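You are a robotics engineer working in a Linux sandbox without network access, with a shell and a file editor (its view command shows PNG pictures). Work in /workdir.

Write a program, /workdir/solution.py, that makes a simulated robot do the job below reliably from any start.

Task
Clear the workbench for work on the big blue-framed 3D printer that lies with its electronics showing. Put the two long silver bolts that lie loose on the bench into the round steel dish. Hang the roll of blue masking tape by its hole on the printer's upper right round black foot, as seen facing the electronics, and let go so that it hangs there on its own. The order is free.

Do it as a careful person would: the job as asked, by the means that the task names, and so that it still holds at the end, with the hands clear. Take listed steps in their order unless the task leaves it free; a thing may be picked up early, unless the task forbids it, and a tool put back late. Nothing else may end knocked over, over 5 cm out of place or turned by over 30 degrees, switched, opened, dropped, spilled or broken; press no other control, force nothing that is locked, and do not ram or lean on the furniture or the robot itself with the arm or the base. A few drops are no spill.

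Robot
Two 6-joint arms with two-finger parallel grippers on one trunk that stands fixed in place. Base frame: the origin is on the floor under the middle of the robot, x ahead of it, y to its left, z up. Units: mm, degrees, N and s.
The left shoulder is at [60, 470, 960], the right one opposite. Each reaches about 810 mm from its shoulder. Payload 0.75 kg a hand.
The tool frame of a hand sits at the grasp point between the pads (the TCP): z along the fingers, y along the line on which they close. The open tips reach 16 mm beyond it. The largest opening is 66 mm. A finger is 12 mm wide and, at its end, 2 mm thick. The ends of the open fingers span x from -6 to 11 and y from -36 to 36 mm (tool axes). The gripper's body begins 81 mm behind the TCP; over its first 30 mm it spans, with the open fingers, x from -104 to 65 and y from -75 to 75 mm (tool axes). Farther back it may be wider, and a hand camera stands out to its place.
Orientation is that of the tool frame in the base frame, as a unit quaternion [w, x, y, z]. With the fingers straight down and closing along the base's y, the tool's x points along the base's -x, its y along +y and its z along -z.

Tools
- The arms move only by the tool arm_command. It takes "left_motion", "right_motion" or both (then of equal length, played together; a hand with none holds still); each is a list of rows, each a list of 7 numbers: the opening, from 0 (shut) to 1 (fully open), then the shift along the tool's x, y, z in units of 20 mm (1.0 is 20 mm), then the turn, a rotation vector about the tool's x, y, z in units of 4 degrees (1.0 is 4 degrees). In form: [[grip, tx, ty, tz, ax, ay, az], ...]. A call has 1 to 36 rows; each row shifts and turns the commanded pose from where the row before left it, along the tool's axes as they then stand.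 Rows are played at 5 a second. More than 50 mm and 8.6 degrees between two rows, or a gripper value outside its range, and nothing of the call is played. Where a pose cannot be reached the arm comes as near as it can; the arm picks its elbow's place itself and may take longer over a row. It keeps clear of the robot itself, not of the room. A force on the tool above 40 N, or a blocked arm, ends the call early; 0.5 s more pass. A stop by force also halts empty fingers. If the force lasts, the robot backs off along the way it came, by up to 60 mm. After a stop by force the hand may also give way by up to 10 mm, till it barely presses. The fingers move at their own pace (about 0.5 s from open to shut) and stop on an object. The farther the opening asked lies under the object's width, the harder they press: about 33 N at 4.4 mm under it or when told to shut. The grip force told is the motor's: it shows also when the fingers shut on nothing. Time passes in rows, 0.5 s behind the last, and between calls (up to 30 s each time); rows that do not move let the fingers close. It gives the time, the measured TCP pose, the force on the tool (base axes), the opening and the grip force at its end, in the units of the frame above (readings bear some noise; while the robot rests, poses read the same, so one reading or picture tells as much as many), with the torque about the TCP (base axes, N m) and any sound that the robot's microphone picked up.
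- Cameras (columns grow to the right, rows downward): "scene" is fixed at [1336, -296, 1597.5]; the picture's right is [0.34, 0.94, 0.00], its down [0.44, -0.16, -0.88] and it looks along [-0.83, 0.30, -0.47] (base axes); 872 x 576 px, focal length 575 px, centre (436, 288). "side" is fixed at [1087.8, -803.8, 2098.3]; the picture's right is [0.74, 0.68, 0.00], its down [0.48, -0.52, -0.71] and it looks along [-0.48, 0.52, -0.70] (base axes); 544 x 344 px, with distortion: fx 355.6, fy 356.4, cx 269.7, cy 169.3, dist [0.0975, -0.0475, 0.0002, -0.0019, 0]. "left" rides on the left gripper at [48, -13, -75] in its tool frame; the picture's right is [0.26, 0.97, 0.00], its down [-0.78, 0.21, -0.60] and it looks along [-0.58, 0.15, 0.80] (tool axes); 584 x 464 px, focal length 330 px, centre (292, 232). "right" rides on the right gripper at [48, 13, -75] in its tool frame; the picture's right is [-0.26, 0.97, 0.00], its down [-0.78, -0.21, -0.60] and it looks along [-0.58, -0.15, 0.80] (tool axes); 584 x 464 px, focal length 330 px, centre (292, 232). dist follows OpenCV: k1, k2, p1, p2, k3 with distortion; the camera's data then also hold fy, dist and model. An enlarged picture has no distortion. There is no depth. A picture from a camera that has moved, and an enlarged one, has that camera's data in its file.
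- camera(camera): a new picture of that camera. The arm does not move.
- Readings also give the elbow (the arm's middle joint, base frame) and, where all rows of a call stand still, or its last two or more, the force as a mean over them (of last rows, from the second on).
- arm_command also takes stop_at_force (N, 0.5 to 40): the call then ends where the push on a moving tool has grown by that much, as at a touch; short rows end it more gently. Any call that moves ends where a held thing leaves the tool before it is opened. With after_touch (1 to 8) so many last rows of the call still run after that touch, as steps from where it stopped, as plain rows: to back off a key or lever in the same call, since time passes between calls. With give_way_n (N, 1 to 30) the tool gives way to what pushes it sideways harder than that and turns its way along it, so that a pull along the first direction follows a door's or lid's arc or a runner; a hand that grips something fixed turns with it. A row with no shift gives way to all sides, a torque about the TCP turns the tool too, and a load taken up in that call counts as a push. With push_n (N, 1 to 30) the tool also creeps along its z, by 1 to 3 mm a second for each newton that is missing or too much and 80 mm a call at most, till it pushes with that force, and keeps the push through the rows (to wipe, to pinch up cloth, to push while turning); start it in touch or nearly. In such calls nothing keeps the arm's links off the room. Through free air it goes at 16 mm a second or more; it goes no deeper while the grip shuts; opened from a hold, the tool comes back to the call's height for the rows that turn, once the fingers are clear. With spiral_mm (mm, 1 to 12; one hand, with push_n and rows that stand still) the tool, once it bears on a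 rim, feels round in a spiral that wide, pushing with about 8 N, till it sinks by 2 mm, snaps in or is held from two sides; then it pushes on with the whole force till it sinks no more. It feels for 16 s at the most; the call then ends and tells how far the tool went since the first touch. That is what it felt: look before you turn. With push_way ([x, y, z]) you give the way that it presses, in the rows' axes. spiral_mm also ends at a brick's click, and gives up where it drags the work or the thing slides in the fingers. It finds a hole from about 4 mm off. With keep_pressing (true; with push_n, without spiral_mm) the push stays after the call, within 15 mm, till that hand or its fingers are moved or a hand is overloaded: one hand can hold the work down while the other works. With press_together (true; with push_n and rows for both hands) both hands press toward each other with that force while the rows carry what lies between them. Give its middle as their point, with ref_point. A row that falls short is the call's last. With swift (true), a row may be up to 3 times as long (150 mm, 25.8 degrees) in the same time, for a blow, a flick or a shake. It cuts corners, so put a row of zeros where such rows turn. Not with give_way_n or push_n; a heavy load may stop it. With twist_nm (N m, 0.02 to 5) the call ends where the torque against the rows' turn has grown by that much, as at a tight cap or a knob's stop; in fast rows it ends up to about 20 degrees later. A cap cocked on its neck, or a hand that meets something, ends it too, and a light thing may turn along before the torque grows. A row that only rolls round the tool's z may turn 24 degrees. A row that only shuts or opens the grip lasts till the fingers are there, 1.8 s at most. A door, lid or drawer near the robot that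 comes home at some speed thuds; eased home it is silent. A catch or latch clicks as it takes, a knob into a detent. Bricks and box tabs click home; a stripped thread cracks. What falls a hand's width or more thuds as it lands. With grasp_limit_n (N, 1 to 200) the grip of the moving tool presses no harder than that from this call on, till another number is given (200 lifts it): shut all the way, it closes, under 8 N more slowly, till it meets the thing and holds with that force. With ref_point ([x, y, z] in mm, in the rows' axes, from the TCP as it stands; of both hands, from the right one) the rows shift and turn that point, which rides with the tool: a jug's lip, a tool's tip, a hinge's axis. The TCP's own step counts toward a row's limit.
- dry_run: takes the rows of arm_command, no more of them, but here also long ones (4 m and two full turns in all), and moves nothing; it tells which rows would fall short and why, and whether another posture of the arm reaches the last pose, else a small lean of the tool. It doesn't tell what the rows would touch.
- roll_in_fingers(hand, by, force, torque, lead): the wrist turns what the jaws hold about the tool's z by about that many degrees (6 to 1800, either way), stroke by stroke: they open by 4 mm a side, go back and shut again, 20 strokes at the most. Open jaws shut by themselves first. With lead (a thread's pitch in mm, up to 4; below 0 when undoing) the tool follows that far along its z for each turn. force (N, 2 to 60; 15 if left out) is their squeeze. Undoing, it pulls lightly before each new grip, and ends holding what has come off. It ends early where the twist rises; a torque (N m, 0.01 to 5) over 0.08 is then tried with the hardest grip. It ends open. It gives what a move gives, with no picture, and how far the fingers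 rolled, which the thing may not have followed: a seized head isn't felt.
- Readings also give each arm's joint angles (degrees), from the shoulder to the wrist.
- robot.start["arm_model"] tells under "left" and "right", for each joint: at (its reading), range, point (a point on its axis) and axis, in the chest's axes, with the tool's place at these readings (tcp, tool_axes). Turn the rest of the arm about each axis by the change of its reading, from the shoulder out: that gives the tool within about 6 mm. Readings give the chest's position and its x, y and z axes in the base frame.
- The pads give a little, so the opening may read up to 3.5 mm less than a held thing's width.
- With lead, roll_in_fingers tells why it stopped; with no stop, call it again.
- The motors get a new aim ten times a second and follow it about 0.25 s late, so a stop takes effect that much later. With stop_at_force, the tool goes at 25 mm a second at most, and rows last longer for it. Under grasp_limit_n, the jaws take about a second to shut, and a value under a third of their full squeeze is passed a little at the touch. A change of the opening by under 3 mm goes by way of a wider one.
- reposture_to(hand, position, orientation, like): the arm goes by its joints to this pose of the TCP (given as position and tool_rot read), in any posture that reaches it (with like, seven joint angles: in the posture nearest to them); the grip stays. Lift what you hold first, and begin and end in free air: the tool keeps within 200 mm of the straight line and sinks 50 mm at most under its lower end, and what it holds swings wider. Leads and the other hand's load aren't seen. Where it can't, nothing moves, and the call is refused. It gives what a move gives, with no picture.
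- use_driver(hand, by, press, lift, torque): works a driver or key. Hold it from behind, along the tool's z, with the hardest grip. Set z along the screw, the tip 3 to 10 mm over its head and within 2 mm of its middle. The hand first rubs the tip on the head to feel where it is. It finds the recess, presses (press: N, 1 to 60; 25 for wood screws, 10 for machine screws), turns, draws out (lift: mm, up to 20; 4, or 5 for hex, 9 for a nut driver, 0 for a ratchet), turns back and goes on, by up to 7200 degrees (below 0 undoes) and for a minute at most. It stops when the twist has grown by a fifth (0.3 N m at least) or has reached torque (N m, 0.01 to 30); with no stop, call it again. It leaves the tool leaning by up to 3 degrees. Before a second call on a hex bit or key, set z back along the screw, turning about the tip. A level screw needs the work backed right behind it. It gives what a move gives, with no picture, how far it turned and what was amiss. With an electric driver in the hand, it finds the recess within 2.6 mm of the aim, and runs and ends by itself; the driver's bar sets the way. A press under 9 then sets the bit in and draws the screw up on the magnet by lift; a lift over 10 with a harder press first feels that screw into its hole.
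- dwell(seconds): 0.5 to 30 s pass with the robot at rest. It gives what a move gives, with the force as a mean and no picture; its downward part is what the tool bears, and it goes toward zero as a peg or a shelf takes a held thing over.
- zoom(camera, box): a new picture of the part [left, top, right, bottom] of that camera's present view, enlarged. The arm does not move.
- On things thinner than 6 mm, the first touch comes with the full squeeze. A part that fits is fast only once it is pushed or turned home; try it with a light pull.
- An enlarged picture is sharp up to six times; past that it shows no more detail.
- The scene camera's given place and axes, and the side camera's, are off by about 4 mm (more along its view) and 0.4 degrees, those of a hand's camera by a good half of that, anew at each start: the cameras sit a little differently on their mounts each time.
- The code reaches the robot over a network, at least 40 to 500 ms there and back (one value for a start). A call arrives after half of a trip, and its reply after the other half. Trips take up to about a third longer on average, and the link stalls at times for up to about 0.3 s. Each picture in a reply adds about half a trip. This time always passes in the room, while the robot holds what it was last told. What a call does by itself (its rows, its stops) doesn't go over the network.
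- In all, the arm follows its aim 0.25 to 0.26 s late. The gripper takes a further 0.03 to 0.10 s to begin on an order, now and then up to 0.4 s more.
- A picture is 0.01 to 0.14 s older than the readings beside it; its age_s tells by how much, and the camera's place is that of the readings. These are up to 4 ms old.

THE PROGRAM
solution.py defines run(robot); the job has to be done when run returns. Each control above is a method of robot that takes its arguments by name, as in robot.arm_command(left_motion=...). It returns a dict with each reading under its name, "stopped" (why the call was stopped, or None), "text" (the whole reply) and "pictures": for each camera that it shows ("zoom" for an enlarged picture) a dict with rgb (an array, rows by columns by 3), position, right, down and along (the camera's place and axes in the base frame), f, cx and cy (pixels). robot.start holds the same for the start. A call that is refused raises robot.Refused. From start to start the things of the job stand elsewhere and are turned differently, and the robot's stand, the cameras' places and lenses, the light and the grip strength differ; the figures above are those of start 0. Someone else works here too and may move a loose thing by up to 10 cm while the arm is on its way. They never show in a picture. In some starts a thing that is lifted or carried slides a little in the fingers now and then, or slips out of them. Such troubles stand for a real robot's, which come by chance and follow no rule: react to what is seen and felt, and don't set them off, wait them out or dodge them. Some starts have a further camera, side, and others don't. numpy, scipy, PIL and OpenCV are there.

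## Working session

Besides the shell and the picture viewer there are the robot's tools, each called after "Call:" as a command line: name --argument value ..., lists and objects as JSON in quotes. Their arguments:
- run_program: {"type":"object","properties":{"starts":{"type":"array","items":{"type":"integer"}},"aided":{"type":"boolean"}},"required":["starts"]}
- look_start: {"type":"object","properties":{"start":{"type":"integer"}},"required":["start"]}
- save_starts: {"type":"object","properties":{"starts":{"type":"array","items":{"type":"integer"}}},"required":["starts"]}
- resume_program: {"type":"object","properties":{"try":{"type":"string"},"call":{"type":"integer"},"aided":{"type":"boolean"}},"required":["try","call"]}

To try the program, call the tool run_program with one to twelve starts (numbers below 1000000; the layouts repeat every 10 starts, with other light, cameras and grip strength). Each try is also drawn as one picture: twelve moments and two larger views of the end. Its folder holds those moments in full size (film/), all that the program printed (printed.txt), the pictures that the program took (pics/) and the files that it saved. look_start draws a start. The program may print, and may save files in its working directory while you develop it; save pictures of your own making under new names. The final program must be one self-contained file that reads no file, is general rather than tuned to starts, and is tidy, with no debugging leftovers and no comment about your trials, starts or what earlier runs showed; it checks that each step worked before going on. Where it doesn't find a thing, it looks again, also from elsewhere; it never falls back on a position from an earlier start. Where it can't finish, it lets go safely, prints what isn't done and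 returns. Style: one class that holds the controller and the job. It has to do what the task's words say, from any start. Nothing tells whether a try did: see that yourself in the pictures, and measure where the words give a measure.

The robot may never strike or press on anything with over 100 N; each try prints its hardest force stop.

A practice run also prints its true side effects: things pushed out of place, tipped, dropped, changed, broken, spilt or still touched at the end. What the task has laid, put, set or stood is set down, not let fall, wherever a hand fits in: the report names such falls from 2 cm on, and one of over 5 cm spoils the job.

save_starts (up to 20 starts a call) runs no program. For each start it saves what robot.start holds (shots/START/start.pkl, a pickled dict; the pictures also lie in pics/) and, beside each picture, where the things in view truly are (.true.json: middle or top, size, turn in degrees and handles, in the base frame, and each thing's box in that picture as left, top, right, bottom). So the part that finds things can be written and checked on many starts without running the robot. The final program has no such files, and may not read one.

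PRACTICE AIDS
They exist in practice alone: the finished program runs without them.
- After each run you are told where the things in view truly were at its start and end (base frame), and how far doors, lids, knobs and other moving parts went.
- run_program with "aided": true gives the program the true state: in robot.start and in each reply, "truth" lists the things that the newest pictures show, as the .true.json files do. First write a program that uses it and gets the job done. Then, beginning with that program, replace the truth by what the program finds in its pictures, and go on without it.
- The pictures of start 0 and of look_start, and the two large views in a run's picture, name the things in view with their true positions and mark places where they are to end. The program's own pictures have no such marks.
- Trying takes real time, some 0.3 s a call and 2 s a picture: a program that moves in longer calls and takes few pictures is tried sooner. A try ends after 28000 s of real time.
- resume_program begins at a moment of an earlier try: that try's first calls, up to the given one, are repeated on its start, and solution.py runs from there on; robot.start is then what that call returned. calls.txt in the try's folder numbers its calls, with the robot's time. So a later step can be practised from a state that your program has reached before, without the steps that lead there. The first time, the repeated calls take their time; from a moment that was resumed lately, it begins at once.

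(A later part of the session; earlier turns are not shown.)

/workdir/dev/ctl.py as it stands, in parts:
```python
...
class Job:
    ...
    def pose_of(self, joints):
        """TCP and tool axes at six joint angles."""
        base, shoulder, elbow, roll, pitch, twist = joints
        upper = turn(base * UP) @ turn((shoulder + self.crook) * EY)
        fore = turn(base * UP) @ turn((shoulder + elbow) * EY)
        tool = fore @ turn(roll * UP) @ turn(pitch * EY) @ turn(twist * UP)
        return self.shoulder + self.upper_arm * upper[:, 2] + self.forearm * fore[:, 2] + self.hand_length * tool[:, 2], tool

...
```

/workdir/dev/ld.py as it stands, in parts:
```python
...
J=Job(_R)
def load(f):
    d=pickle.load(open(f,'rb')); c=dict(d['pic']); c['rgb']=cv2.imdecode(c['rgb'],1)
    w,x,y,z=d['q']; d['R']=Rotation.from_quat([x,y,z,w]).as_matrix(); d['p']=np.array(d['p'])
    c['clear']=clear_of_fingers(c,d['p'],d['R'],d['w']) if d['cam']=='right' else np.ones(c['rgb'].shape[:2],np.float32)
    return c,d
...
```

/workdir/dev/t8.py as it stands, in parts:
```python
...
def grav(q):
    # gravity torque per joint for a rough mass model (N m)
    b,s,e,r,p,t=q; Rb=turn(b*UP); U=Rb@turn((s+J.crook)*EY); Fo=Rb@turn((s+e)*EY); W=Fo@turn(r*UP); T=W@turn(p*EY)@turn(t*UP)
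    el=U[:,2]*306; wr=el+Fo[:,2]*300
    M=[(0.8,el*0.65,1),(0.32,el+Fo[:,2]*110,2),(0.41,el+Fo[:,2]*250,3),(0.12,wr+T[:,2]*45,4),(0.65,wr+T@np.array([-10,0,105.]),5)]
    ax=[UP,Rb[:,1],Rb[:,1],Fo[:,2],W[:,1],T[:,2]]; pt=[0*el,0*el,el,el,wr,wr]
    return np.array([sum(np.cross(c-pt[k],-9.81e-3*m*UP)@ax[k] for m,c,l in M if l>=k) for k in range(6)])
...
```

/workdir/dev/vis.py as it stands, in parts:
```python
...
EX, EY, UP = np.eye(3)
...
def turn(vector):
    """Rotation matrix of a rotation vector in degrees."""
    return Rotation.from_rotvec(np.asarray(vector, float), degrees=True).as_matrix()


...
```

```bash
cd /workdir; cat dev/ctl.py; cat dev/rec.py; cat dev/ld.py; cat dev/lg.sh; cat dev/mont.py
```

```text
def leaning(azimuth, lean, flipped=False):
    """Tool axes that lean from straight down toward an azimuth, closing across it. The hand
    camera is on the under side, or on the upper side when flipped."""
    way = heading(azimuth)
    return axes(np.sin(np.radians(lean)) * way - np.cos(np.radians(lean)) * UP, way if flipped else -way)


def hand_points(opening):
    """Points on the outside of the gripper, in tool axes: the fingers', then the body's."""
    fingers = [[2.5 + sx * (6 + 0.3 * d), sy * (opening / 2 + 2 + 0.38 * d), 16 - d]
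               for d in (0, 10, 20, 30, 45, 65) for sx in (-1, 0, 1) for sy in (-1, 1)]
    body = [[x, y, -81] for x in (-35, 20) for y in (-75, -40, 0, 40, 75)]
    body += [[x, y, z] for x, z in ((-100, -91), (-104, -115), (-70, -100)) for y in (-24, 0, 24)]
    body += [[55, 13, -66], [65, 13, -81], [0, 0, -140], [0, 0, -200]]
    return np.array(fingers, float), np.array(body, float)


def gap_to_drum(points, centre, radius, top):
    """Distance of each point from an upright cylinder that stands on the bench."""
    out, above = np.linalg.norm((points - centre)[:, :2], axis=1) - radius, points[:, 2] - top
    return np.where((out > 0) & (above > 0), np.hypot(out, above), np.maximum(out, above))


def gap_to_rod(points, middle, way, half):
    """Distance of each point from a line piece."""
    along = np.clip((points - middle) @ way, -half, half)
    return np.linalg.norm(points - middle - np.outer(along, way), axis=1)


class Job:
    """Drives the right arm and does the job with it."""

    def __init__(self, robot):
        self.robot = robot
        start = robot.start
        model = start["arm_model"]["right"]
        points = np.array(model["point"])
        self.shoulder = start["chest position"] + points[1]
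        upper = points[3] - points[1]
        self.upper_arm = np.linalg.norm(upper)
        self.forearm = np.linalg.norm(points[5] - points[3])
        self.hand_length = np.linalg.norm(model["tcp"] - points[5])
        self.crook = np.degrees(np.arctan2(upper @ heading(model["at"][0]), upper[2])) - model["at"][1]
        self.limits = np.delete(np.array(model["range"], float), 2, 0)
        self.fixed_cameras = [name for name in ("scene", "side") if name in start["pictures"]]
        self.read(start)
        self.home = self.tcp.copy(), self.tool.copy()
        self.aim = self.home
        self.grip = FULL_OPENING
        self.dish = self.tape = self.printer = None
        self.laid = []

    # Arm

    def read(self, reply):
        w, x, y, z = reply["right_tool_rot"]
        self.tcp = np.array(reply["right_position"], float)
        self.tool = Rotation.from_quat([x, y, z, w]).as_matrix()
        self.opening = reply["right_grip_width"]

    def pose_of(self, joints):
        """TCP and tool axes at six joint angles."""
        base, shoulder, elbow, roll, pitch, twist = joints
        upper = turn(base * UP) @ turn((shoulder + self.crook) * EY)
        fore = turn(base * UP) @ turn((shoulder + elbow) * EY)
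        tool = fore @ turn(roll * UP) @ turn(pitch * EY) @ turn(twist * UP)
        return self.shoulder + self.upper_arm * upper[:, 2] + self.forearm * fore[:, 2] + self.hand_length * tool[:, 2], tool

    def joints_for(self, tcp, tool):
        """Joint angles for a pose, elbow up, and how many mm the arm could stretch farther."""
        wrist = tcp - self.hand_length * tool[:, 2] - self.shoulder
        a, b = self.upper_arm, self.forearm
        spare = a + b - np.linalg.norm(wrist)
        span = a + b - max(spare, 0.01)
        base = bearing(wrist)
        rise = np.degrees(np.arctan2(np.hypot(*wrist[:2]), wrist[2]) - np.arccos((a * a + span * span - b * b) / (2 * a * span)))
        bend = 180 - np.degrees(np.arccos((a * a + b * b - span * span) / (2 * a * b)))
        rest = (turn(base * UP) @ turn((rise + bend) * EY)).T @ tool
        roll, twist = bearing(rest[:, 2]), bearing([-rest[2, 0], rest[2, 1]])
        pitch = np.degrees(np.arccos(np.clip(rest[2, 2], -1, 1)))
        return np.array([base, rise - self.crook, bend + self.crook, roll, pitch, twist]), spare

    def ease(self, tcp, tool):
        """How far a pose is from the arm's limits, in mm of stretch or degrees; below 0 it is past one."""
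        joints, spare = self.joints_for(tcp, tool)
        return min(spare, (joints - self.limits[:, 0]).min(), (self.limits[:, 1] - joints).min(), joints[4] - 10)

    def play(self, poses, **options):
        """Leads the aim through the poses, one a row. Tells whether the arm went all the way."""
        for first in range(0, len(poses), MAX_ROWS):
            rows = []
            for tcp, tool in poses[first:first + MAX_ROWS]:
                shift, swing = self.aim[1].T @ (tcp - self.aim[0]), turn_vector(self.aim[1].T @ tool)
                rows.append([self.grip / FULL_OPENING, *(shift / 20).tolist(), *(swing / 4).tolist()])
                self.aim = tcp, tool
            reply = self.robot.arm_command(right_motion=rows, **options)
            self.read(reply)
            note('   play', len(rows), options, 'p', self.tcp, 'lag', self.tcp - self.aim[0], turn_vector(self.tool @ self.aim[1].T), 'F', reply['right_wrist_force'], 'w', self.opening, reply['right_grip_force'], 'q', np.delete(reply['right_joint angles'], 2), reply['stopped'] or '', 't', reply['t'])  #dbg
            if reply["stopped"] or "push_n" in options:
                self.aim = self.tcp, self.tool
            if reply["stopped"]:
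                return False
        return True

    def glide(self, tcp, tool=None, pace=25.0, **options):
        """Moves the aim in a straight line, pace mm a row at most."""
        start, turned = self.aim
        swing = np.zeros(3) if tool is None else turn_vector(tool @ turned.T)
        count = int(max(np.linalg.norm(tcp - start) / pace, np.linalg.norm(swing) / min(7.0, pace / 3))) + 1
        poses = [(start + (tcp - start) * t, turn(swing * t) @ turned) for t in np.arange(1, count + 1) / count]
        return self.play(poses + poses[-1:], **options)

    def swing(self, *stations, pace=30.0):
        """Moves the aim through the stations (TCP, tool axes), evenly in the joints between them."""
        poses, before = [], self.joints_for(*self.aim)[0]
        for station in stations:
            after = self.joints_for(*station)[0]
            fine = [self.pose_of(before + (after - before) * t) for t in np.linspace(0, 1, 21)]
            count = int(20 * max(max(np.linalg.norm(b[0] - a[0]) / pace, np.linalg.norm(turn_vector(b[1] @ a[1].T)) / 7.0)
                                 for a, b in zip(fine, fine[1:]))) + 1
            poses += [self.pose_of(before + (after - before) * t) for t in np.arange(1, count + 1) / count]
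            before = after
        return self.play(poses + poses[-1:])

    def bring(self, tcp, tool=None, within=2.0, tries=3, **options):
        """Brings the hand itself to a pose, leading the aim past it by as much as the arm lags."""
        for _ in range(tries):
            lead = None if tool is None else tool @ self.tool.T @ self.aim[1]
            if not self.glide(self.aim[0] + tcp - self.tcp, lead, **options):
                return False
            if np.linalg.norm(tcp - self.tcp) <= within:
                break
        return True

    def set_grip(self, opening, rows=3, **options):
        self.grip = opening
        self.play([self.aim] * rows, **options)

    # Cameras

    def hand_picture(self, zoom_on=None, half=None):
        """A picture of the hand camera, or the part of it round a point, with the fingers masked."""
        picture = self.robot.camera(camera="right")["pictures"]["right"]
        if zoom_on is not None:
            picture = self.enlarged("right", picture, zoom_on, half)
        return dict(picture, clear=clear_of_fingers(picture, self.tcp, self.tool, self.opening))

    def enlarged(self, camera, view, centre, half):
        """The part of a camera's view that holds a box of that half size round a point."""
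        corners = centre + np.array([[x, y, z] for x in (-1, 1) for y in (-1, 1) for z in (-1, 1)]) * half
        pixels = project(view, corners)
        size = np.array(view["rgb"].shape[1::-1])
        low, high = np.clip(pixels.min(0), 0, size - 40), np.clip(pixels.max(0), 40, size)
        box = [int(v) for v in (*low, *np.maximum(high, low + 40))]
        return self.robot.zoom(camera=camera, box=box)["pictures"]["zoom"]

    def fixed_picture(self, camera, centre, half):
        picture = self.enlarged(camera, self.robot.start["pictures"][camera], centre, half)
        return dict(picture, clear=np.ones(picture["rgb"].shape[:2], np.float32))


import pickle
np.set_printoptions(precision=1, suppress=True, linewidth=250)
LOG = open('log.txt', 'w')
TAG = ['']
def note(*a):
    print(*[round(float(x), 2) if isinstance(x, (float, np.floating)) else x for x in a], file=LOG, flush=True)
class Recorder:
    def __init__(s, robot):
        s.r = robot; s.start = robot.start; s.Refused = robot.Refused; s.n = 0; s.last = robot.start; s.job = None
    def __getattr__(s, name):
        def call(**kw):
            o = getattr(s.r, name)(**kw); s.n += 1
            if 'right_position' in o: s.last = o
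            for line in o['text'].split('\n'):
                if any(k in line for k in ('sound', 'heard', 'short', 'left the', 'slip')): note('   TEXT', line)
            if name in ('camera', 'zoom'):
                import inspect
                who = [f.function for f in inspect.stack()[1:6] if f.function not in ('hand_picture', 'enlarged', 'fixed_picture', '<listcomp>', '<genexpr>')][0]
                pic = list(o['pictures'].values())[0]
                pic = dict(pic, rgb=cv2.imencode('.png', pic['rgb'])[1])
                T = [t for t in o.get('truth', []) if t['name'] in ('40 mm M5 bolt', 'masking tape', 'bolt dish', 'rubber foot') or 'M5' in t['name']]
                pickle.dump(dict(pic=pic, cam=kw['camera'], zoom=name == 'zoom', truth=T, p=s.last['right_position'], q=s.last['right_tool_rot'], w=s.last['right_grip_width']), open(f'{s.n:03d}_{kw["camera"]}{"Z" if name == "zoom" else ""}_{who}.pkl', 'wb'))
                note(' pic', s.n, kw['camera'], name, who, *[f"{t['name'][-4:]}{[int(v) for v in t['centre']]}/{t['yaw']:.0f}/{t['tilt']}" for t in T if t['name'] in ('40 mm M5 bolt', 'masking tape', 'bolt dish')])
            return o
        return call
import sys,pickle,glob,os,cv2,numpy as np
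sys.path.insert(0,'/workdir/dev')
_s=open('/workdir/dev/vis.py').read()+open('/workdir/dev/ctl.py').read() if not os.path.exists('/workdir/dev/main.py') else open('/workdir/dev/main.py').read()
def note(*a): pass
exec(_s)
from mont import mont
np.set_printoptions(precision=1,suppress=True,linewidth=220)
class _R: start=pickle.load(open('/workdir/shots/0/start.pkl','rb'))
J=Job(_R)
def load(f):
    d=pickle.load(open(f,'rb')); c=dict(d['pic']); c['rgb']=cv2.imdecode(c['rgb'],1)
    w,x,y,z=d['q']; d['R']=Rotation.from_quat([x,y,z,w]).as_matrix(); d['p']=np.array(d['p'])
    c['clear']=clear_of_fingers(c,d['p'],d['R'],d['w']) if d['cam']=='right' else np.ones(c['rgb'].shape[:2],np.float32)
    return c,d
def tr(d,name): return [np.array(t['centre']) for t in d['truth'] if t['name']==name]
#!/bin/bash
sed -e 's/array//g; s/np.float64//g; s/\([0-9]\.[0-9][0-9]\)[0-9]*/\1/g; s/  */ /g; s/\[ /[/g; s/ \]/]/g' "$1"
import sys,cv2,numpy as np
def mont(ims,cols=2,w=584,h=None,out='/workdir/pics/m.png',labels=None):
    r=[]
    h=h or int(max(w*i.shape[0]/i.shape[1] for i in ims))
    for k,i in enumerate(ims):
        s=min(w/i.shape[1],h/i.shape[0]); j=cv2.resize(i,None,fx=s,fy=s,interpolation=cv2.INTER_AREA if s<1 else cv2.INTER_CUBIC)[:h,:w]
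        c=np.zeros((h,w,3),np.uint8); c[:j.shape[0],:j.shape[1]]=j
        if labels: cv2.putText(c,str(labels[k]),(3,14),0,0.45,(0,255,0),1)
        r.append(c)
    while len(r)%cols: r.append(np.zeros((h,w,3),np.uint8))
    cv2.imwrite(out,np.vstack([np.hstack(r[i:i+cols]) for i in range(0,len(r),cols)]))
if __name__=='__main__':
    cols=int(sys.argv[1]); w=int(sys.argv[2]); fs=sys.argv[3:]
    mont([cv2.imread(f) for f in fs],cols,w,labels=['/'.join(f.split('/')[-3:]).replace('/pics','') for f in fs])
```

```bash
cd /workdir; cat dev/try1.py; cat dev/try2.py; cat dev/t8.py
```

```text
def run(robot):
    robot = Recorder(robot); j = Job(robot)
    note('fk check', j.pose_of(np.delete(robot.start['right_joint angles'], 2))[0] - j.tcp, j.joints_for(j.tcp, j.tool), turn_vector(j.pose_of(np.delete(robot.start['right_joint angles'], 2))[1] @ j.tool.T))
    sc = dict(robot.start['pictures']['scene']); sc['clear'] = np.ones(sc['rgb'].shape[:2], np.float32)
    pr = find_printer(sc)[0]; F = np.array([pr[0], pr[1], 855]) + FOOT_FROM_CORNER
    tape = find_tape(sc, np.array([560, -220, 870.]), (220, 350), leeway=1, tilt_leeway=.5)[0]
    dish = find_dish(sc, np.array([560, -220, 887.]), (220, 350), leeway=1)[0]
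    c = np.array([490, -290, 848.4]); bolts = find_bolts(j.fixed_picture('scene', c, np.array([170, 220, 5])), c, (160, 220))
    note('F', F, 'tape', tape, 'dish', dish, 'bolts', bolts)
    m, way = bolts[0][:2]
    rad = bearing(m - j.shoulder); az = rad + wrap(bearing(way) - rad, 180); R = leaning(az, 15); j.grip = 24
    tip = lambda m, R, h: np.array([m[0], m[1], BENCH_Z + h + 1.5]) - R @ TIP
    j.swing((tip(m, R, 100), R))
    for h in (30, 12):
        b = find_bolts(j.hand_picture(), m, (110, 110)); note('bolts', b)
        m, way = min(b, key=lambda x: np.linalg.norm(x[0] - m))[:2]; az = az + wrap(bearing(way) - az, 180); R = leaning(az, 15)
        j.bring(tip(m, R, h), R)
    note('bolts', find_bolts(j.hand_picture(), m, (60, 60)))
    j.play([j.aim] * 8, push_n=3); note(robot.last['text'][-300:])
    j.hand_picture()
    j.set_grip(0, 4); j.hand_picture(); j.glide(j.aim[0] + 90 * UP); j.hand_picture()
    az = bearing(dish - j.shoulder); R = leaning(az, 25)
    j.swing((dish + 70 * UP + 15 * heading(az), R)); d = find_dish(j.hand_picture(), dish, (100, 100)); note('dish', d); dish = d[0]
    R = turn(-az * UP * 0.8) @ R; m = dish - 36 * EY
    j.bring(tip(m, R, 55), R); note('dish', find_dish(j.hand_picture(), dish, (30, 30)))
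    j.bring(tip(m, R, 22), R, pace=10); j.hand_picture(); j.set_grip(12); j.hand_picture(); j.glide(j.aim[0] + 100 * UP - 20 * EX); j.hand_picture()
    az = bearing(tape - j.shoulder) + 20; R = leaning(az, 40, True); j.grip = 40
    grasp = lambda t, R, h: t - 47 * R[:, 1] - R @ TIP + (h - 17) * UP
    j.swing((np.array([450, -250, 1050.]), leaning(az + 90, 10)), (grasp(tape, R, 110) - 25 * heading(az), R))
    for h in (50, 32, 0):
        t = find_tape(j.hand_picture(), tape, (100, 100)); note('tape', t, t[1] * 57.3); tape = t[0]
        j.bring(grasp(tape, R, h), R, pace=15)
    t = find_tape(j.hand_picture(), tape, (20, 20)); note('tape', t, t[1] * 57.3)
    j.set_grip(0, 4)
    def held():
        g = j.tcp + j.tool @ np.array([13.4, 47, 3.0]); n = j.tool @ np.array([np.sin(np.radians(40)), 0, -np.cos(np.radians(40))])
        t = find_tape(j.hand_picture(), g, (16, 16), n, 6, 10); note('held', t and (j.tool.T @ (t[0] - j.tcp), j.tool.T @ t[1] * 57.3, t[2]))
    held(); j.glide(j.aim[0] + 60 * UP - 25 * heading(az), pace=12); held()
    al = np.radians(40); phi = -20 if F[1] < 165 else -3
    Q = turn(phi * EX); R = Q @ axes([np.cos(al), np.sin(al), 0], np.array([-np.sin(al), np.cos(al), 0]))
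    p = F + [-12.5, 0, -12] + Q @ np.array([0, -10, -47.])
    j.swing((np.array([430, F[1] - 260, 1080]), turn(-45 * EX) @ R), (p + [-20, -200, -30], turn(-20 * EX) @ R), (p + [-90, -60, 0], R)); held()
    j.hand_picture(F, 60)
    j.bring(p + [-80, -10, 0], R); held(); j.hand_picture(F, 40)
    j.bring(p + [-45, -10, 0], R); held(); j.hand_picture(F, 40)

def run(robot):
    robot = Recorder(robot); j = Job(robot); rng = np.random.default_rng(1)
    tape = np.array([t for t in robot.start['truth'] if t['name'] == 'masking tape'][0]['centre']); F = tape + [-282, 191, 424]
    data = []
    def rec(tag):
        data.append(dict(tag=tag, aim=j.joints_for(*j.aim)[0], q=j.joints_for(j.tcp, j.tool)[0], qr=np.delete(robot.last['right_joint angles'], 2), F=robot.last['right_wrist_force'], T=robot.last['right_torque'], n=robot.n))
    def wiggle(tag, look=False):
        q0 = j.joints_for(*j.aim)[0]
        for s in (2.5, 2, 1.5, 1, 0, -1, -2.5, -2, -1.5, -1, 0, 1, 2.5):
            j.swing(j.pose_of(q0 + s)); rec(tag)
            if look and abs(s) == 2.5: j.hand_picture()
    j.swing((np.array([450, -300, 1000.]), leaning(20, 15))); wiggle('bolt')
    cam = np.array([48, 13, -75.]); ray = unit(np.array([-0.15, 0.0, 1.0]))
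    def views(flip, n):
        out = []
        while len(out) < n:
            R = leaning(rng.uniform(50, 110) if flip else rng.uniform(-40, 120), rng.uniform(5, 45), flip) @ turn(rng.uniform(-15, 15) * EX)
            p = tape + 13 * UP - R @ ray * rng.uniform(230, 300) - R @ cam
            pts = p + np.vstack(hand_points(66)) @ R.T
            if j.ease(p, R) > 8 and pts[:, 2].min() > 950 and pts[:, 1].max() < tape[1] + 90: out.append((p, R))
        return sorted(out, key=lambda v: j.joints_for(*v)[0][5])
    for v in views(False, 12):
        j.swing(v); rec('view'); j.hand_picture()
    j.swing((np.array([450, -300, 1050.]), leaning(130, 10)))
    for v in views(True, 8):
        j.swing(v); rec('view'); j.hand_picture()
    wiggle('tape', True)
    al = np.radians(40); phi = -20 if F[1] < 165 else -3
    Q = turn(phi * EX); R = Q @ axes([np.cos(al), np.sin(al), 0], np.array([-np.sin(al), np.cos(al), 0]))
    p = F + [-12.5, 0, -12] + Q @ np.array([0, -10, -47.])
    j.swing((np.array([430, F[1] - 260, 1080]), turn(-45 * EX) @ R), (p + [-20, -200, -30], turn(-20 * EX) @ R), (p + [-100, -40, 0], R))
    wiggle('hang')
    for d in ([-90, -40, 0], [-60, -30, 0], [-30, -20, 0]):
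        j.glide(p + d, R); rec('foot'); j.hand_picture(F, 45)
    pickle.dump(data, open('data.pkl', 'wb'))
from ld import *
def grav(q):
    # gravity torque per joint for a rough mass model (N m)
    b,s,e,r,p,t=q; Rb=turn(b*UP); U=Rb@turn((s+J.crook)*EY); Fo=Rb@turn((s+e)*EY); W=Fo@turn(r*UP); T=W@turn(p*EY)@turn(t*UP)
    el=U[:,2]*306; wr=el+Fo[:,2]*300
    M=[(0.8,el*0.65,1),(0.32,el+Fo[:,2]*110,2),(0.41,el+Fo[:,2]*250,3),(0.12,wr+T[:,2]*45,4),(0.65,wr+T@np.array([-10,0,105.]),5)]
    ax=[UP,Rb[:,1],Rb[:,1],Fo[:,2],W[:,1],T[:,2]]; pt=[0*el,0*el,el,el,wr,wr]
    return np.array([sum(np.cross(c-pt[k],-9.81e-3*m*UP)@ax[k] for m,c,l in M if l>=k) for k in range(6)])
if __name__=='__main__':
  ALL={}
  for st in (1,2,6):
    obs=[]
    for f in sorted(glob.glob(f'/workdir/runs/007_start{st}/*_right_run.pkl')+glob.glob(f'/workdir/runs/007_start{st}/*wiggle.pkl')):
        c,d=load(f); t=tr(d,'masking tape')[0]; t[2]=870
        if d['p'][2]>1180: continue
        r=find_tape(c,t,(40,40),UP,15,15)
        if r is None or r[2]<0.5: print('skip',f[-20:],r and r[2]); continue
        q=J.joints_for(d['p'],d['R'])[0]
        obs.append((q,d['R'].T@(r[0]-d['p']),d['R'].T@r[1],t))
        if st==1: print(q,r[0]-t,r[1][:2]*57.3,round(r[2],2),np.array2string(grav(q),precision=2))
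    ALL[st]=obs
  pickle.dump(ALL,open('/workdir/dev/obs.pkl','wb'))
```

```bash
cd /workdir/dev; cat > t9.py <<'EOF'
from t8 import *
ALL=pickle.load(open('obs.pkl','rb'))
CAM=np.array([48,13,-75.])
def predict(q,c,n,P):
    dq=P['dq']+P['k']*grav(q)
    p,R=J.pose_of(q+dq)
    B=turn(P['base']); p=J.shoulder+B@(p-J.shoulder)+P['sh']; R=B@R
    C=turn(P['cam']); 
    p0,R0=J.pose_of(q)
    W=turn(P['tcp']); R=W@R
    return p+R@(CAM+P['cp']+C@(c-CAM)),R@C@n
SZ=dict(dq=6,k=6,base=3,sh=3,cam=3,cp=3,tcp=3)
def fit(obs,keys,prior=dict(dq=10,k=10,base=10,sh=10,cam=.3,cp=2.5,tcp=10)):
    def unpack(v):
        P={k:np.zeros(n) for k,n in SZ.items()};i=0
        for k in keys: P[k]=v[i:i+SZ[k]];i+=SZ[k]
        return P
    def res(v,pr=True):
        P=unpack(v);o=[]
        for q,c,n,t in obs:
            a,b=predict(q,c,n,P);o+=[*((a-t)/1.5),*(b[:2]*57.3/.5)]
        return np.r_[o,np.concatenate([P[k]/prior[k] for k in keys])] if pr else np.array(o).reshape(-1,5)*[1.5,1.5,1.5,.5,.5]
    v=least_squares(res,np.zeros(sum(SZ[k] for k in keys))).x
    r=res(v,False);P=unpack(v)
    print(keys,'rms',np.array2string(np.sqrt((r**2).mean(0)),precision=2),*[f'{k}={np.array2string(P[k],precision=1)}' for k in keys])
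    return P,r
if __name__=='__main__':
  for st,obs in ALL.items():
    print('start',st,len(obs))
    for keys in (['sh'],['base','sh'],['tcp','sh'],['tcp','sh','cam','cp'],['dq','cam','cp'],['dq','k','cam','cp'],['base','sh','cam','cp'],['dq','tcp','cam','cp'],['dq','k','tcp','cam','cp']): fit(obs,keys)
EOF
python3 t9.py
```

```text
start 1 20
['sh'] rms [4.91 5.24 8.92 4.51 4.73] sh=[ 5.4  1.6 -2.3]
['base', 'sh'] rms [4.53 5.77 8.79 0.51 0.73] base=[-4.7 -4.5  0.6] sh=[ 3.4  2.8 -8. ]
['tcp', 'sh'] rms [1.77 3.18 4.73 0.53 0.8 ] tcp=[-4.8 -4.9  5.7] sh=[ 0.4  8.  -0.9]
['tcp', 'sh', 'cam', 'cp'] rms [1.34 1.59 3.98 0.53 0.64] tcp=[-5.1 -5.2  5.8] sh=[ 2.2 11.4 -8. ] cam=[ 0.1 -0.2  1. ] cp=[-1.9  1.6 -8. ]
['dq', 'cam', 'cp'] rms [0.39 0.53 0.49 0.27 0.5 ] dq=[ 2.   0.6 -0.4 -4.8 -1.3 -3. ] cam=[ 0.  -0.5  0. ] cp=[ 0.5 -0.2 -1.3]
['dq', 'k', 'cam', 'cp'] rms [0.44 0.62 0.53 0.26 0.41] dq=[ 2.   0.3 -2.1 -4.8 -1.1 -2.9] k=[-0.   0.   0.4  0.8  0.2 -0.2] cam=[ 0.1 -0.6 -0. ] cp=[ 0.4 -0.1  0.5]
['base', 'sh', 'cam', 'cp'] rms [4.47 4.64 8.19 0.36 0.71] base=[-4.6 -4.4  0.6] sh=[  5.6   4.6 -13.8] cam=[ 0.1 -0.3 -0.2] cp=[-2.5  2.1 -6.7]
['dq', 'tcp', 'cam', 'cp'] rms [0.28 0.37 0.28 0.32 0.37] dq=[ 1.9  0.   0.1 -4.  -1.7 -1.7] tcp=[-1.4 -0.6  0.7] cam=[ 0.1 -0.5 -0. ] cp=[0.2 0.1 1.2]
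['dq', 'k', 'tcp', 'cam', 'cp'] rms [0.26 0.34 0.37 0.29 0.31] dq=[ 1.9 -0.  -0.4 -4.  -1.4 -1.6] k=[ 0.   0.   0.1  0.7  0.  -1. ] tcp=[-1.4 -0.7  0.7] cam=[ 0.1 -0.5 -0. ] cp=[0.2 0.3 2.3]
start 2 21
['sh'] rms [4.41 5.85 2.14 2.65 2.07] sh=[-3.  -6.1 -9.1]
['base', 'sh'] rms [4.4  5.86 2.16 0.72 0.92] base=[-1.8  2.5 -0.3] sh=[-0.5 -0.4 25.4]
['tcp', 'sh'] rms [2.96 6.2  1.86 0.69 0.94] tcp=[-1.9  2.5  3.1] sh=[ 7.5 -4.6 -4. ]
['tcp', 'sh', 'cam', 'cp'] rms [1.58 2.27 1.52 0.56 0.78] tcp=[-1.9  2.6  2.4] sh=[ 2.1 -9.1 10.8] cam=[-0.1 -0.5  0.1] cp=[ 2.  -1.8 17.5]
['dq', 'cam', 'cp'] rms [1.31 1.49 1.29 0.68 0.77] dq=[-0.2  2.3 -3.2 -0.7  3.9  0.9] cam=[ 0.1 -0.3  0. ] cp=[ 1.4 -1.5 -0. ]
['dq', 'k', 'cam', 'cp'] rms [1.1  1.5  0.58 0.67 0.77] dq=[-0.3  3.6 -2.3 -0.6  3.9  0.8] k=[ 0.  -0.2 -0.3  0.1  0.9 -0.4] cam=[ 0.1 -0.3  0. ] cp=[ 1.4 -1.6 -0.1]
['base', 'sh', 'cam', 'cp'] rms [2.59 2.11 2.35 0.59 0.76] base=[-1.8  2.6 -0.4] sh=[-6.3 -4.6 40.9] cam=[-0.1 -0.5  0.1] cp=[ 1.7 -1.1 17.9]
['dq', 'tcp', 'cam', 'cp'] rms [1.41 0.98 0.93 0.52 0.63] dq=[-0.3  1.  -2.  -0.5  2.8  0.5] tcp=[-0.8  1.4 -0.1] cam=[-0.  -0.4  0. ] cp=[ 1.8 -1.6  6.3]
['dq', 'k', 'tcp', 'cam', 'cp'] rms [1.   0.89 0.4  0.55 0.66] dq=[-0.4  1.7 -1.9 -0.4  2.3  0.5] k=[-0.  -0.1 -0.  -0.8  0.5  2.4] tcp=[-1.   1.5  0.5] cam=[-0.  -0.4  0. ] cp=[ 1.7 -1.9  5.3]
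start 6 21
['sh'] rms [2.81 2.53 3.66 0.59 1.74] sh=[ 0.6 -3.1 -3.1]
['base', 'sh'] rms [2.81 2.57 3.63 0.59 0.69] base=[-1.6  0.1 -0.1] sh=[0.2 0.1 9.1]
['tcp', 'sh'] rms [1.4  2.17 2.59 0.58 0.73] tcp=[-1.8 -0.1  3.3] sh=[ 5.3 -1.9 -0.5]
['tcp', 'sh', 'cam', 'cp'] rms [1.09 0.69 1.68 0.27 0.44] tcp=[-2.1 -0.4  2.6] sh=[ 2.8 -0.6 -0.6] cam=[-0.1 -0.4  1.1] cp=[-0.7  1.8  0.3]
['dq', 'cam', 'cp'] rms [0.47 0.84 0.6  0.24 0.45] dq=[ 0.5  0.8 -0.9 -1.8  0.7  1.3] cam=[ 0.  -0.3 -0. ] cp=[-0.2  1.2 -2.2]
['dq', 'k', 'cam', 'cp'] rms [0.48 0.86 0.45 0.23 0.42] dq=[ 0.5  1.  -1.9 -1.8  0.7  1.3] k=[ 0.  -0.   0.2  0.3  0.5 -0.5] cam=[ 0.1 -0.4 -0. ] cp=[-0.3  1.2 -1.7]
['base', 'sh', 'cam', 'cp'] rms [2.25 1.36 3.02 0.33 0.46] base=[-1.8 -0.1 -0. ] sh=[-0.5 -0.4  9.5] cam=[-0.1 -0.4  0.7] cp=[-1.1  1.8  0.8]
['dq', 'tcp', 'cam', 'cp'] rms [0.56 0.5  0.41 0.16 0.34] dq=[ 0.4 -0.1 -0.1 -1.3  0.1  1.9] tcp=[-1.2  0.1  0.4] cam=[ 0.  -0.3 -0. ] cp=[-0.2  1.3  1.7]
['dq', 'k', 'tcp', 'cam', 'cp'] rms [0.54 0.48 0.29 0.17 0.34] dq=[ 0.4  0.2 -0.6 -1.3  0.   1.8] k=[-0.  -0.   0.1 -0.   0.3  0.6] tcp=[-1.1  0.1  0.5] cam=[ 0.  -0.3 -0. ] cp=[-0.3  1.2  1.3]
```

```bash
cd /workdir/dev; python3 -c "
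import pickle,numpy as np
s=pickle.load(open('/workdir/shots/0/start.pkl','rb'))
print({k:(v if k not in('pictures','arm_model','text') else '...') for k,v in s.items()})
for k,v in s['arm_model']['right'].items(): print(k,v)
p=s['pictures']['right']; print({k:v for k,v in p.items() if k!='rgb'})
"
cat > t10.py <<'EOF'
from t8 import *
ALL=pickle.load(open('obs.pkl','rb'))
CAM=np.array([48,13,-75.])
def fk7(q,d3):
    base,sh,el,roll,pitch,tw=q
    A=turn(base*UP)@turn(sh*EY)
    ax=A[:,2]
    p,R=J.pose_of(q); T=turn(d3*ax)
    return J.shoulder+T@(p-J.shoulder),T@R
def predict(q,c,n,P):
    g=grav(q)
    dq=P['dq']+P['k']*g+P['bl']*np.tanh(g/0.03)
    p,R=fk7(q+dq,P['d3'][0])
    B=turn(P['base']); p=J.shoulder+B@(p-J.shoulder)+P['sh']; R=B@R
    C=turn(P['cam']); 
    return p+R@(CAM+P['cp']+C@(c-CAM)*(1+P['f'][0]/100)),R@C@n
SZ=dict(dq=6,k=6,base=3,sh=3,cam=3,cp=3,d3=1,bl=6,f=1)
def fit(obs,keys,prior=dict(dq=5,k=3,base=3,sh=10,cam=.3,cp=1.5,d3=3,bl=1,f=1),show=True):
    def unpack(v):
        P={k:np.zeros(n) for k,n in SZ.items()};i=0
        for k in keys: P[k]=v[i:i+SZ[k]];i+=SZ[k]
        return P
    def res(v,pr=True):
        P=unpack(v);o=[]
        for q,c,n,t in obs:
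            a,b=predict(q,c,n,P);o+=[*((a-t)/.7),*(b[:2]*57.3/.5)]
        return np.r_[o,np.concatenate([P[k]/prior[k] for k in keys])] if pr else np.array(o).reshape(-1,5)*[.7,.7,.7,.5,.5]
    v=least_squares(res,np.zeros(sum(SZ[k] for k in keys))).x
    r=res(v,False);P=unpack(v)
    if show: print('rms',np.array2string(np.sqrt((r**2).mean(0)),precision=2),*[f'{k}={np.array2string(P[k],precision=1)}' for k in keys])
    return P,r
if __name__=='__main__':
  for st,obs in ALL.items():
    print('start',st,len(obs))
    for keys in (['dq','cam','cp'],['dq','cam','cp','d3'],['dq','cam','cp','base'],['dq','cam','cp','k'],['dq','cam','cp','bl'],['dq','cam','cp','d3','bl'],['dq','cam','cp','d3','k'],['dq','cam','cp','d3','k','bl','f']): P,r=fit(obs,keys)
    if st==2:
        P,r=fit(obs,['dq','cam','cp','d3'])
        for o,x in zip(obs,r): print(o[0],x,np.array2string(grav(o[0]),precision=2))
EOF
python3 t10.py
```

```text
{'stopped': None, 'text': '...', 't': 0.0, 'left_position': [369.6, 787.0, 1152.2], 'left_tool_rot': [-0.004, -0.001, 1.0, -0.005], 'left_wrist_force': [-0.8, 0.4, -0.2], 'left_torque': [0.04, -0.06, -0.01], 'left_grip_width': 66.2, 'left_grip_force': 0.0, 'left_joint angles': [-45.7, 26.1, 0.0, 34.2, 0.1, 120.5, -45.7], 'left_elbow': [189.8, 601.0, 1202.7], 'right_position': [300.5, -469.7, 1158.5], 'right_tool_rot': [-0.003, 0.0, 1.0, 0.001], 'right_wrist_force': [-0.3, -1.5, 0.2], 'right_torque': [0.01, 0.04, 0.0], 'right_grip_width': 66.3, 'right_grip_force': 0.1, 'right_joint angles': [0.0, -19.3, 0.0, 90.7, 0.1, 108.9, 0.0], 'right_elbow': [17.9, -470.8, 1263.7], 'chest position': [0.0, -0.1, 960.0], 'chest axes': [[1.0, 0.0, 0.0], [0.0, 1.0, 0.0], [0.0, 0.0, 1.0]], 'pictures': '...', 'arm_model': '...'}
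at [-0.03, -19.25, 0.0, 90.72, 0.07, 108.9, -0.03]
range [[-175.0, 175.0], [-104.0, 70.0], [0.0, 0.0], [2.0, 178.0], [-175.0, 175.0], [-105.0, 126.0], [-175.0, 175.0]]
point [[60.0, -470.0, -48.0], [60.0, -470.0, 0.0], [60.0, -470.0, 0.0], [17.3, -470.0, 302.9], [206.9, -470.1, 366.4], [301.7, -470.1, 398.2], [301.1, -470.0, 293.5]]
axis [[0.0, 0.0, 1.0], [0.0006, 1.0, 0.0], [0.0, 0.0, 0.0], [0.0006, 1.0, 0.0], [0.9482, -0.0005, 0.3178], [0.0002, 1.0, 0.0012], [-0.0064, 0.0012, -1.0]]
slides [False, False, False, False, False, False, False]
tcp [300.5, -469.9, 198.5]
tool_axes [[-1.0, 0.0005, 0.0056], [0.0005, 1.0, 0.0012], [-0.0056, 0.0012, -1.0]]
{'position': array([ 253.3, -456.8, 1234.2]), 'right': array([ 2.564e-01,  9.666e-01, -9.000e-04]), 'down': array([ 0.7787, -0.206 ,  0.5927]), 'along': array([ 0.5727, -0.1527, -0.8055]), 'f': 329.6, 'cx': 292.0, 'cy': 232.0, 'age_s': 0.038}
start 1 20
rms [0.32 0.36 0.35 0.26 0.57] dq=[ 1.9  0.4 -0.2 -4.6 -1.4 -3.1] cam=[ 0.  -0.5 -0. ] cp=[ 0.3 -0.1 -0.7]
rms [0.3  0.32 0.38 0.27 0.57] dq=[ 2.1  0.4 -0.2 -4.6 -1.4 -3.1] cam=[ 0.  -0.5 -0. ] cp=[ 0.3 -0.  -0.5] d3=[-0.2]
rms [0.27 0.26 0.39 0.3  0.32] dq=[ 1.5 -1.  -0.1 -4.6 -1.3 -2. ] cam=[ 0.1 -0.4 -0. ] cp=[0.1 0.2 0.5] base=[-1.4  0.5  0.5]
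rms [0.31 0.35 0.33 0.27 0.54] dq=[ 1.9  0.4 -1.3 -4.6 -1.3 -3.2] cam=[ 0.  -0.5 -0. ] cp=[ 0.3 -0.1  0.2] k=[-0.  -0.   0.3  0.4 -0.1  0.2]
rms [0.33 0.34 0.34 0.27 0.53] dq=[ 1.9  0.3 -0.1 -4.6 -1.3 -3.1] cam=[ 0.  -0.5 -0. ] cp=[ 0.3 -0.1  0.2] bl=[ 0.   0.  -0.   0.1 -0.   0.1]
rms [0.33 0.3  0.36 0.27 0.53] dq=[ 2.   0.3 -0.1 -4.6 -1.3 -3.1] cam=[ 0.  -0.5 -0. ] cp=[ 0.3 -0.   0.3] d3=[-0.1] bl=[-0.   0.  -0.   0.1 -0.   0. ]
rms [0.3  0.3  0.36 0.27 0.53] dq=[ 2.   0.3 -1.2 -4.5 -1.3 -3.1] cam=[ 0.  -0.5 -0. ] cp=[ 0.2 -0.   0.4] d3=[-0.2] k=[-0.  -0.   0.3  0.4 -0.   0.1]
rms [0.32 0.28 0.36 0.27 0.51] dq=[ 2.   0.3 -1.1 -4.6 -1.3 -3.1] cam=[ 0.  -0.5 -0. ] cp=[ 0.4 -0.   0.1] d3=[-0.1] k=[ 0.  -0.   0.3  0.3 -0.   0. ] bl=[ 0.   0.  -0.   0.1 -0.   0. ] f=[0.2]
start 2 21
rms [0.94 0.83 1.   0.9  0.98] dq=[-0.3  1.3 -1.9 -0.6  3.   1.1] cam=[ 0.2 -0.2  0. ] cp=[ 1.  -0.9  3.5]
rms [0.85 0.93 0.95 0.89 0.99] dq=[-0.5  1.3 -1.9 -0.6  3.   1.1] cam=[ 0.2 -0.2  0. ] cp=[ 1.1 -1.   3.4] d3=[0.3]
rms [0.91 0.76 0.97 1.01 0.88] dq=[-0.1  1.8 -1.8 -0.5  3.   1.7] cam=[ 0.2 -0.1  0. ] cp=[ 0.8 -1.   3.2] base=[-0.1 -0.8 -0.1]
rms [0.62 0.77 0.48 0.86 0.95] dq=[-0.2  2.8 -0.7 -0.6  3.   0.9] cam=[ 0.2 -0.2  0.1] cp=[ 1.2 -1.2  0.6] k=[-0.  -0.1 -0.4 -0.8  0.7 -0.2]
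rms [0.75 0.81 0.98 0.89 0.97] dq=[-0.2  1.3 -1.9 -0.6  2.2  1.2] cam=[ 0.2 -0.2  0. ] cp=[ 1.  -1.   2.7] bl=[ 0.   0.1 -0.1 -0.1  0.8 -0.4]
rms [0.71 0.87 0.95 0.88 0.98] dq=[-0.3  1.3 -1.9 -0.7  2.2  1.2] cam=[ 0.2 -0.2  0. ] cp=[ 1.  -1.   2.7] d3=[0.1] bl=[-0.   0.1 -0.1 -0.1  0.8 -0.3]
rms [0.66 0.73 0.5  0.86 0.95] dq=[-0.2  2.8 -0.7 -0.6  3.   0.9] cam=[ 0.2 -0.2  0.1] cp=[ 1.1 -1.2  0.6] d3=[-0.1] k=[ 0.  -0.1 -0.4 -0.9  0.7 -0.2]
rms [0.65 0.72 0.51 0.85 0.93] dq=[-0.1  2.7 -0.8 -0.6  2.7  0.9] cam=[ 0.2 -0.2  0.1] cp=[ 1.1 -1.1  0.7] d3=[-0.1] k=[ 0.  -0.1 -0.4 -1.   0.5 -0.1] bl=[ 0.   0.1 -0.   0.1  0.5 -0.4] f=[-0.]
rms [0.85 0.93 0.95 0.89 0.99] dq=[-0.5  1.3 -1.9 -0.6  3.   1.1] cam=[ 0.2 -0.2  0. ] cp=[ 1.1 -1.   3.4] d3=[0.3]
[ 15.5  28.3  66.9  38.1  69.5 -86.2] [-1.1 -1.9 -1.  -0.5 -0.5] [ 0.    7.68  3.81 -0.46  0.14 -0.01]
[ 21.8   8.   97.3  30.9  42.8 -59.1] [ 0.7  0.6  0.9 -0.6 -0.6] [ 0.    5.92  3.92 -0.28  0.33 -0.01]
[ 22.9  17.   85.9  29.1  47.6 -52.9] [-0.2  0.2 -0.6 -0.6 -0.5] [ 0.    6.8   3.94 -0.28  0.33 -0.  ]
[ 18.2   8.6  98.1  38.   45.  -49.1] [ 0.5  0.5  1.1 -0.8 -0.3] [ 0.    5.94  3.88 -0.32  0.27  0.01]
[ 23.8  10.9  86.   21.4  53.  -43. ] [ 0.4 -0.2  0.4 -0.6 -0.5] [ 0.    6.29  4.   -0.24  0.37 -0.  ]
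[ 30.   11.1  92.3  12.9  39.1 -29.1] [ 0.5  0.7  0.4 -0.6 -0.5] [ 0.    6.31  4.01 -0.12  0.47 -0.01]
[ 34.4  24.3  61.2   1.   70.  -28.2] [-0.6 -1.  -0.7 -0.7 -0.5] [ 0.    7.48  3.96 -0.04  0.35 -0.01]
[ 42.4  33.4  47.3 -13.4  81.2  23. ] [-1.7 -0.9 -1.3 -0.9 -0.1] [ 0.    8.11  3.85  0.19  0.27 -0.01]
[ 41.6  13.3  90.  -16.7  44.6  34.9] [ 0.5  1.1  1.  -0.9 -0.3] [0.   6.47 3.95 0.17 0.41 0.  ]
[ 51.4  29.3  65.8 -33.2  69.1  59.5] [-1.3  0.4 -0.9 -0.9 -0.2] [ 0.    7.78  3.84  0.41  0.18 -0.01]
[ 42.8  31.5  53.5 -14.6  77.1  60.1] [-0.7 -0.8 -1.8 -0.8 -0.6] [0.   7.97 3.85 0.23 0.25 0.01]
[ 48.1  21.4  83.  -31.9  52.4  68.4] [-0.3  1.2  0.5 -0.9 -0.4] [0.   7.1  3.84 0.33 0.24 0.01]
[ 11.8  36.7  55.9  41.1  83.8 100.1] [-2.1 -2.1 -1.7  0.1 -0.9] [ 0.    8.16  3.65 -0.43  0.02 -0.01]
[ 12.1  22.2  82.1  44.2  64.9 101.7] [-0.4 -0.9  0.  -0.1 -1. ] [ 0.    7.    3.66 -0.4   0.04 -0.  ]
[ 18.4  17.8  82.3  32.2  61.5 109.6] [-0.4 -0.6  0.3 -0.1 -1.2] [ 0.    6.73  3.78 -0.29  0.16  0.  ]
[ 27.3   6.1 101.2  23.6  38.7 129.4] [ 0.8  0.7  1.8 -0.3 -1.1] [ 0.    5.64  3.83 -0.14  0.33  0.01]
[ 33.6  23.1  69.6   4.4  65.1 137.7] [-0.1 -0.2 -0.2 -0.4 -1.2] [ 0.    7.26  3.84 -0.01  0.23  0.01]
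[ 33.7  29.5  52.    4.3  81.  147.2] [-0.9 -1.3 -0.9 -2.9 -3.5] [ 0.    7.7   3.74 -0.02  0.17  0.01]
[ 36.   24.3  61.5   1.   74.3 156.1] [-0.6 -0.6 -0.6 -0.9 -0.2] [0.   7.32 3.8  0.01 0.19 0.01]
[ 37.5  22.1  76.   -1.9  58.1 165.2] [ 0.4  0.1 -0.2 -0.7 -0.7] [0.   7.15 3.82 0.04 0.23 0.01]
[ 35.5  20.1  73.5  -4.7  56.1 163.5] [ 0.2  0.2  0.8 -0.6 -0.4] [0.   7.08 3.92 0.07 0.31 0.01]
start 6 21
rms [0.27 0.43 0.44 0.32 0.6 ] dq=[ 0.4  0.3 -0.2 -1.7  0.3  1.3] cam=[ 0.  -0.3 -0. ] cp=[-0.3  1.3 -0.3]
rms [0.33 0.38 0.45 0.32 0.59] dq=[ 0.5  0.2 -0.2 -1.6  0.3  1.3] cam=[ 0.  -0.3 -0. ] cp=[-0.3  1.4 -0.2] d3=[-0.1]
rms [0.35 0.33 0.43 0.41 0.44] dq=[ 0.4  0.1 -0.2 -1.6  0.4  2.2] cam=[ 0.1 -0.2 -0. ] cp=[-0.5  1.4 -0. ] base=[-0.6 -0.3  0.1]
rms [0.27 0.42 0.28 0.3  0.58] dq=[ 0.5  0.7 -0.8 -1.7  0.3  1.2] cam=[ 0.  -0.3 -0. ] cp=[-0.3  1.2 -1. ] k=[ 0.  -0.   0.1 -0.1  0.3  0. ]
rms [0.27 0.44 0.44 0.32 0.6 ] dq=[ 0.4  0.2 -0.2 -1.7  0.3  1.3] cam=[ 0.  -0.3 -0. ] cp=[-0.3  1.4 -0.2] bl=[-0.   0.  -0.   0.   0.  -0.1]
rms [0.33 0.38 0.45 0.32 0.59] dq=[ 0.5  0.2 -0.2 -1.6  0.3  1.3] cam=[ 0.  -0.3 -0. ] cp=[-0.3  1.4 -0.2] d3=[-0.1] bl=[-0.   0.  -0.   0.   0.  -0.1]
rms [0.31 0.38 0.31 0.31 0.57] dq=[ 0.5  0.6 -0.9 -1.6  0.3  1.2] cam=[ 0.  -0.3 -0. ] cp=[-0.3  1.2 -0.9] d3=[-0.1] k=[ 0.  -0.   0.1 -0.1  0.3 -0. ]
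rms [0.3  0.39 0.31 0.31 0.56] dq=[ 0.5  0.6 -0.8 -1.6  0.4  1.2] cam=[ 0.  -0.3 -0. ] cp=[-0.4  1.2 -0.7] d3=[-0.1] k=[-0.  -0.   0.1 -0.3  0.3 -0. ] bl=[ 0.   0.  -0.   0.1  0.  -0.1] f=[-0.1]
```

```bash
cd /workdir/dev; cat > t11.py <<'EOF'
from t8 import *
np.set_printoptions(precision=2)
for st in (1,2,6):
    D=pickle.load(open(f'/workdir/runs/007_start{st}/data.pkl','rb'))
    for tag in ('bolt','tape','hang'):
        w=[d for d in D if d['tag']==tag]
        lag=np.array([d['aim']-d['q'] for d in w])
        print(st,tag,'q',w[0]['q'].round(0),'grav',grav(w[0]['q'])[1:5],'\n    +',lag[[0,11,12]].T.round(2).tolist(),'\n    -',lag[[5,6]].T.round(2).tolist())
    if st==1:
        w=[d for d in D if d['tag']=='hang']
        for d in w: print(d['aim']-w[0]['aim'],d['q']-w[0]['aim'])
EOF
python3 t11.py
```

```text
1 bolt q [ 26.   6. 100.   1.  65.   7.] grav [ 5.46  3.63 -0.    0.17] 
    + [[0.38, 0.25, 0.12], [0.21, 0.48, 0.16], [0.19, 0.18, 0.22], [0.31, 0.42, 0.56], [0.3, 0.18, 0.16], [0.42, 0.38, 0.07]] 
    - [[-0.41, -0.28], [-1.58, -1.57], [-0.25, -0.34], [0.51, 0.33], [-0.29, -0.51], [-0.34, -0.36]]
1 tape q [ 43.  33.  51.   1.  81. 163.] grav [7.94 3.72 0.   0.13] 
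    + [[-0.05, -0.02, 0.07], [0.0, -0.4, -0.12], [-0.11, 0.67, 0.0], [0.91, 0.6, 0.54], [0.25, -0.26, 0.22], [0.18, 0.34, 0.16]] 
    - [[-0.47, -0.37], [-2.25, -2.74], [-0.59, 0.38], [0.5, 0.3], [-0.16, -0.76], [-0.27, -0.21]]
1 hang q [ 98.  17.  72. -69.  62. 151.] grav [6.74 3.91 0.63 0.11] 
    + [[-0.11, -0.24, -0.16], [-0.43, -0.03, -0.01], [-0.09, -0.79, -0.8], [0.81, 1.14, 0.84], [-0.01, -0.07, 0.32], [-0.0, -0.39, -0.04]] 
    - [[-0.55, -0.73], [-2.36, -2.44], [-0.86, -0.66], [0.1, 0.28], [-0.4, -0.53], [0.07, 0.11]]
[0. 0. 0. 0. 0. 0.] [ 0.11  0.43  0.09 -0.81  0.01  0.  ]
[-0.5 -0.5 -0.5 -0.5 -0.5 -0.5] [-0.03  0.51  0.03 -0.96 -0.   -0.33]
[-1. -1. -1. -1. -1. -1.] [-0.55  0.38 -0.57 -1.02 -0.43 -1.17]
[-1.5 -1.5 -1.5 -1.5 -1.5 -1.5] [-1.14  0.39 -0.82 -1.62 -1.18 -1.58]
[-2.5 -2.5 -2.5 -2.5 -2.5 -2.5] [-1.98 -0.11 -1.73 -2.57 -2.16 -2.44]
[-3.5 -3.5 -3.5 -3.5 -3.5 -3.5] [-2.95 -1.14 -2.64 -3.6  -3.1  -3.57]
[-5. -5. -5. -5. -5. -5.] [-4.27 -2.56 -4.34 -5.28 -4.47 -5.11]
[-4.5 -4.5 -4.5 -4.5 -4.5 -4.5] [-4.17 -2.64 -4.25 -4.97 -4.45 -4.74]
[-4. -4. -4. -4. -4. -4.] [-3.68 -2.59 -3.53 -4.87 -4.18 -3.47]
[-3.5 -3.5 -3.5 -3.5 -3.5 -3.5] [-3.36 -2.63 -2.81 -4.3  -3.85 -3.37]
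[-2.5 -2.5 -2.5 -2.5 -2.5 -2.5] [-2.14 -2.5  -1.87 -3.49 -2.27 -2.13]
[-1.5 -1.5 -1.5 -1.5 -1.5 -1.5] [-1.26 -1.47 -0.71 -2.64 -1.43 -1.11]
[0. 0. 0. 0. 0. 0.] [ 0.16  0.01  0.8  -0.84 -0.32  0.04]
2 bolt q [ 26.   6. 100.   1.  65.   7.] grav [ 5.46  3.64 -0.    0.17] 
    + [[0.24, -0.13, 0.17], [0.27, 0.19, 0.11], [0.43, 0.7, 0.81], [0.53, 0.68, 0.48], [0.19, -0.08, 0.24], [0.08, -0.43, 0.26]] 
    - [[-0.3, 0.22], [-1.5, -1.9], [-0.55, -0.15], [0.35, -0.18], [-0.28, -0.4], [-0.53, 0.53]]
2 tape q [ 40.  23.  78.   0.  60. 167.] grav [7.1  3.73 0.01 0.18] 
    + [[0.18, -0.03, 0.1], [0.26, 0.09, 0.25], [0.03, 0.26, 0.27], [0.84, 0.97, 0.9], [0.31, 0.21, 0.08], [0.34, -0.17, 0.08]] 
    - [[-0.54, -0.46], [-1.98, -2.3], [-0.94, -0.08], [0.95, 0.64], [-0.23, -0.69], [-0.87, -0.64]]
2 hang q [ 98.   6.  86. -72.  62. 156.] grav [5.71 3.9  0.64 0.06] 
    + [[-0.15, -0.2, -0.24], [-0.3, -0.13, -0.08], [-0.48, -0.68, -0.72], [1.11, 1.16, 1.29], [0.16, 0.17, 0.14], [-0.78, -0.93, -0.79]] 
    - [[-0.7, -0.71], [-1.92, -2.03], [-1.2, -1.16], [0.15, 0.66], [-0.82, -0.63], [-0.38, -0.5]]
6 bolt q [ 27.   6. 100.   1.  66.   7.] grav [ 5.45  3.64 -0.    0.16] 
    + [[-0.11, 0.03, 0.16], [0.32, 0.18, 0.15], [0.64, 0.75, 0.6], [0.38, 0.58, 0.55], [-0.35, -0.23, 0.16], [-0.47, -0.01, -0.0]] 
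    - [[-0.4, -0.12], [-1.59, -1.71], [-0.24, -0.12], [0.45, 0.09], [-0.76, -0.76], [-0.78, -0.11]]
6 tape q [ 43.  33.  51.   1.  81. 163.] grav [ 7.95  3.72 -0.    0.13] 
    + [[0.15, -0.05, 0.04], [-0.09, -0.33, -0.57], [0.33, 1.03, 1.4], [0.57, 1.01, 0.92], [0.11, -0.17, -0.58], [0.18, -0.06, 0.26]] 
    - [[-0.33, -0.42], [-2.5, -2.72], [0.31, 0.69], [0.51, 0.41], [-0.7, -0.85], [-0.37, -0.45]]
6 hang q [ 97.  16.  72. -69.  62. 152.] grav [6.73 3.91 0.63 0.12] 
    + [[0.15, -0.08, -0.06], [-0.31, -0.13, -0.48], [-0.33, -0.4, 0.24], [0.63, 0.79, 0.57], [0.33, 0.04, -0.27], [-0.42, -0.15, 0.22]] 
    - [[-0.47, -0.32], [-2.48, -2.29], [-0.56, -0.99], [0.21, 0.33], [-0.84, -0.11], [0.12, -0.3]]
```

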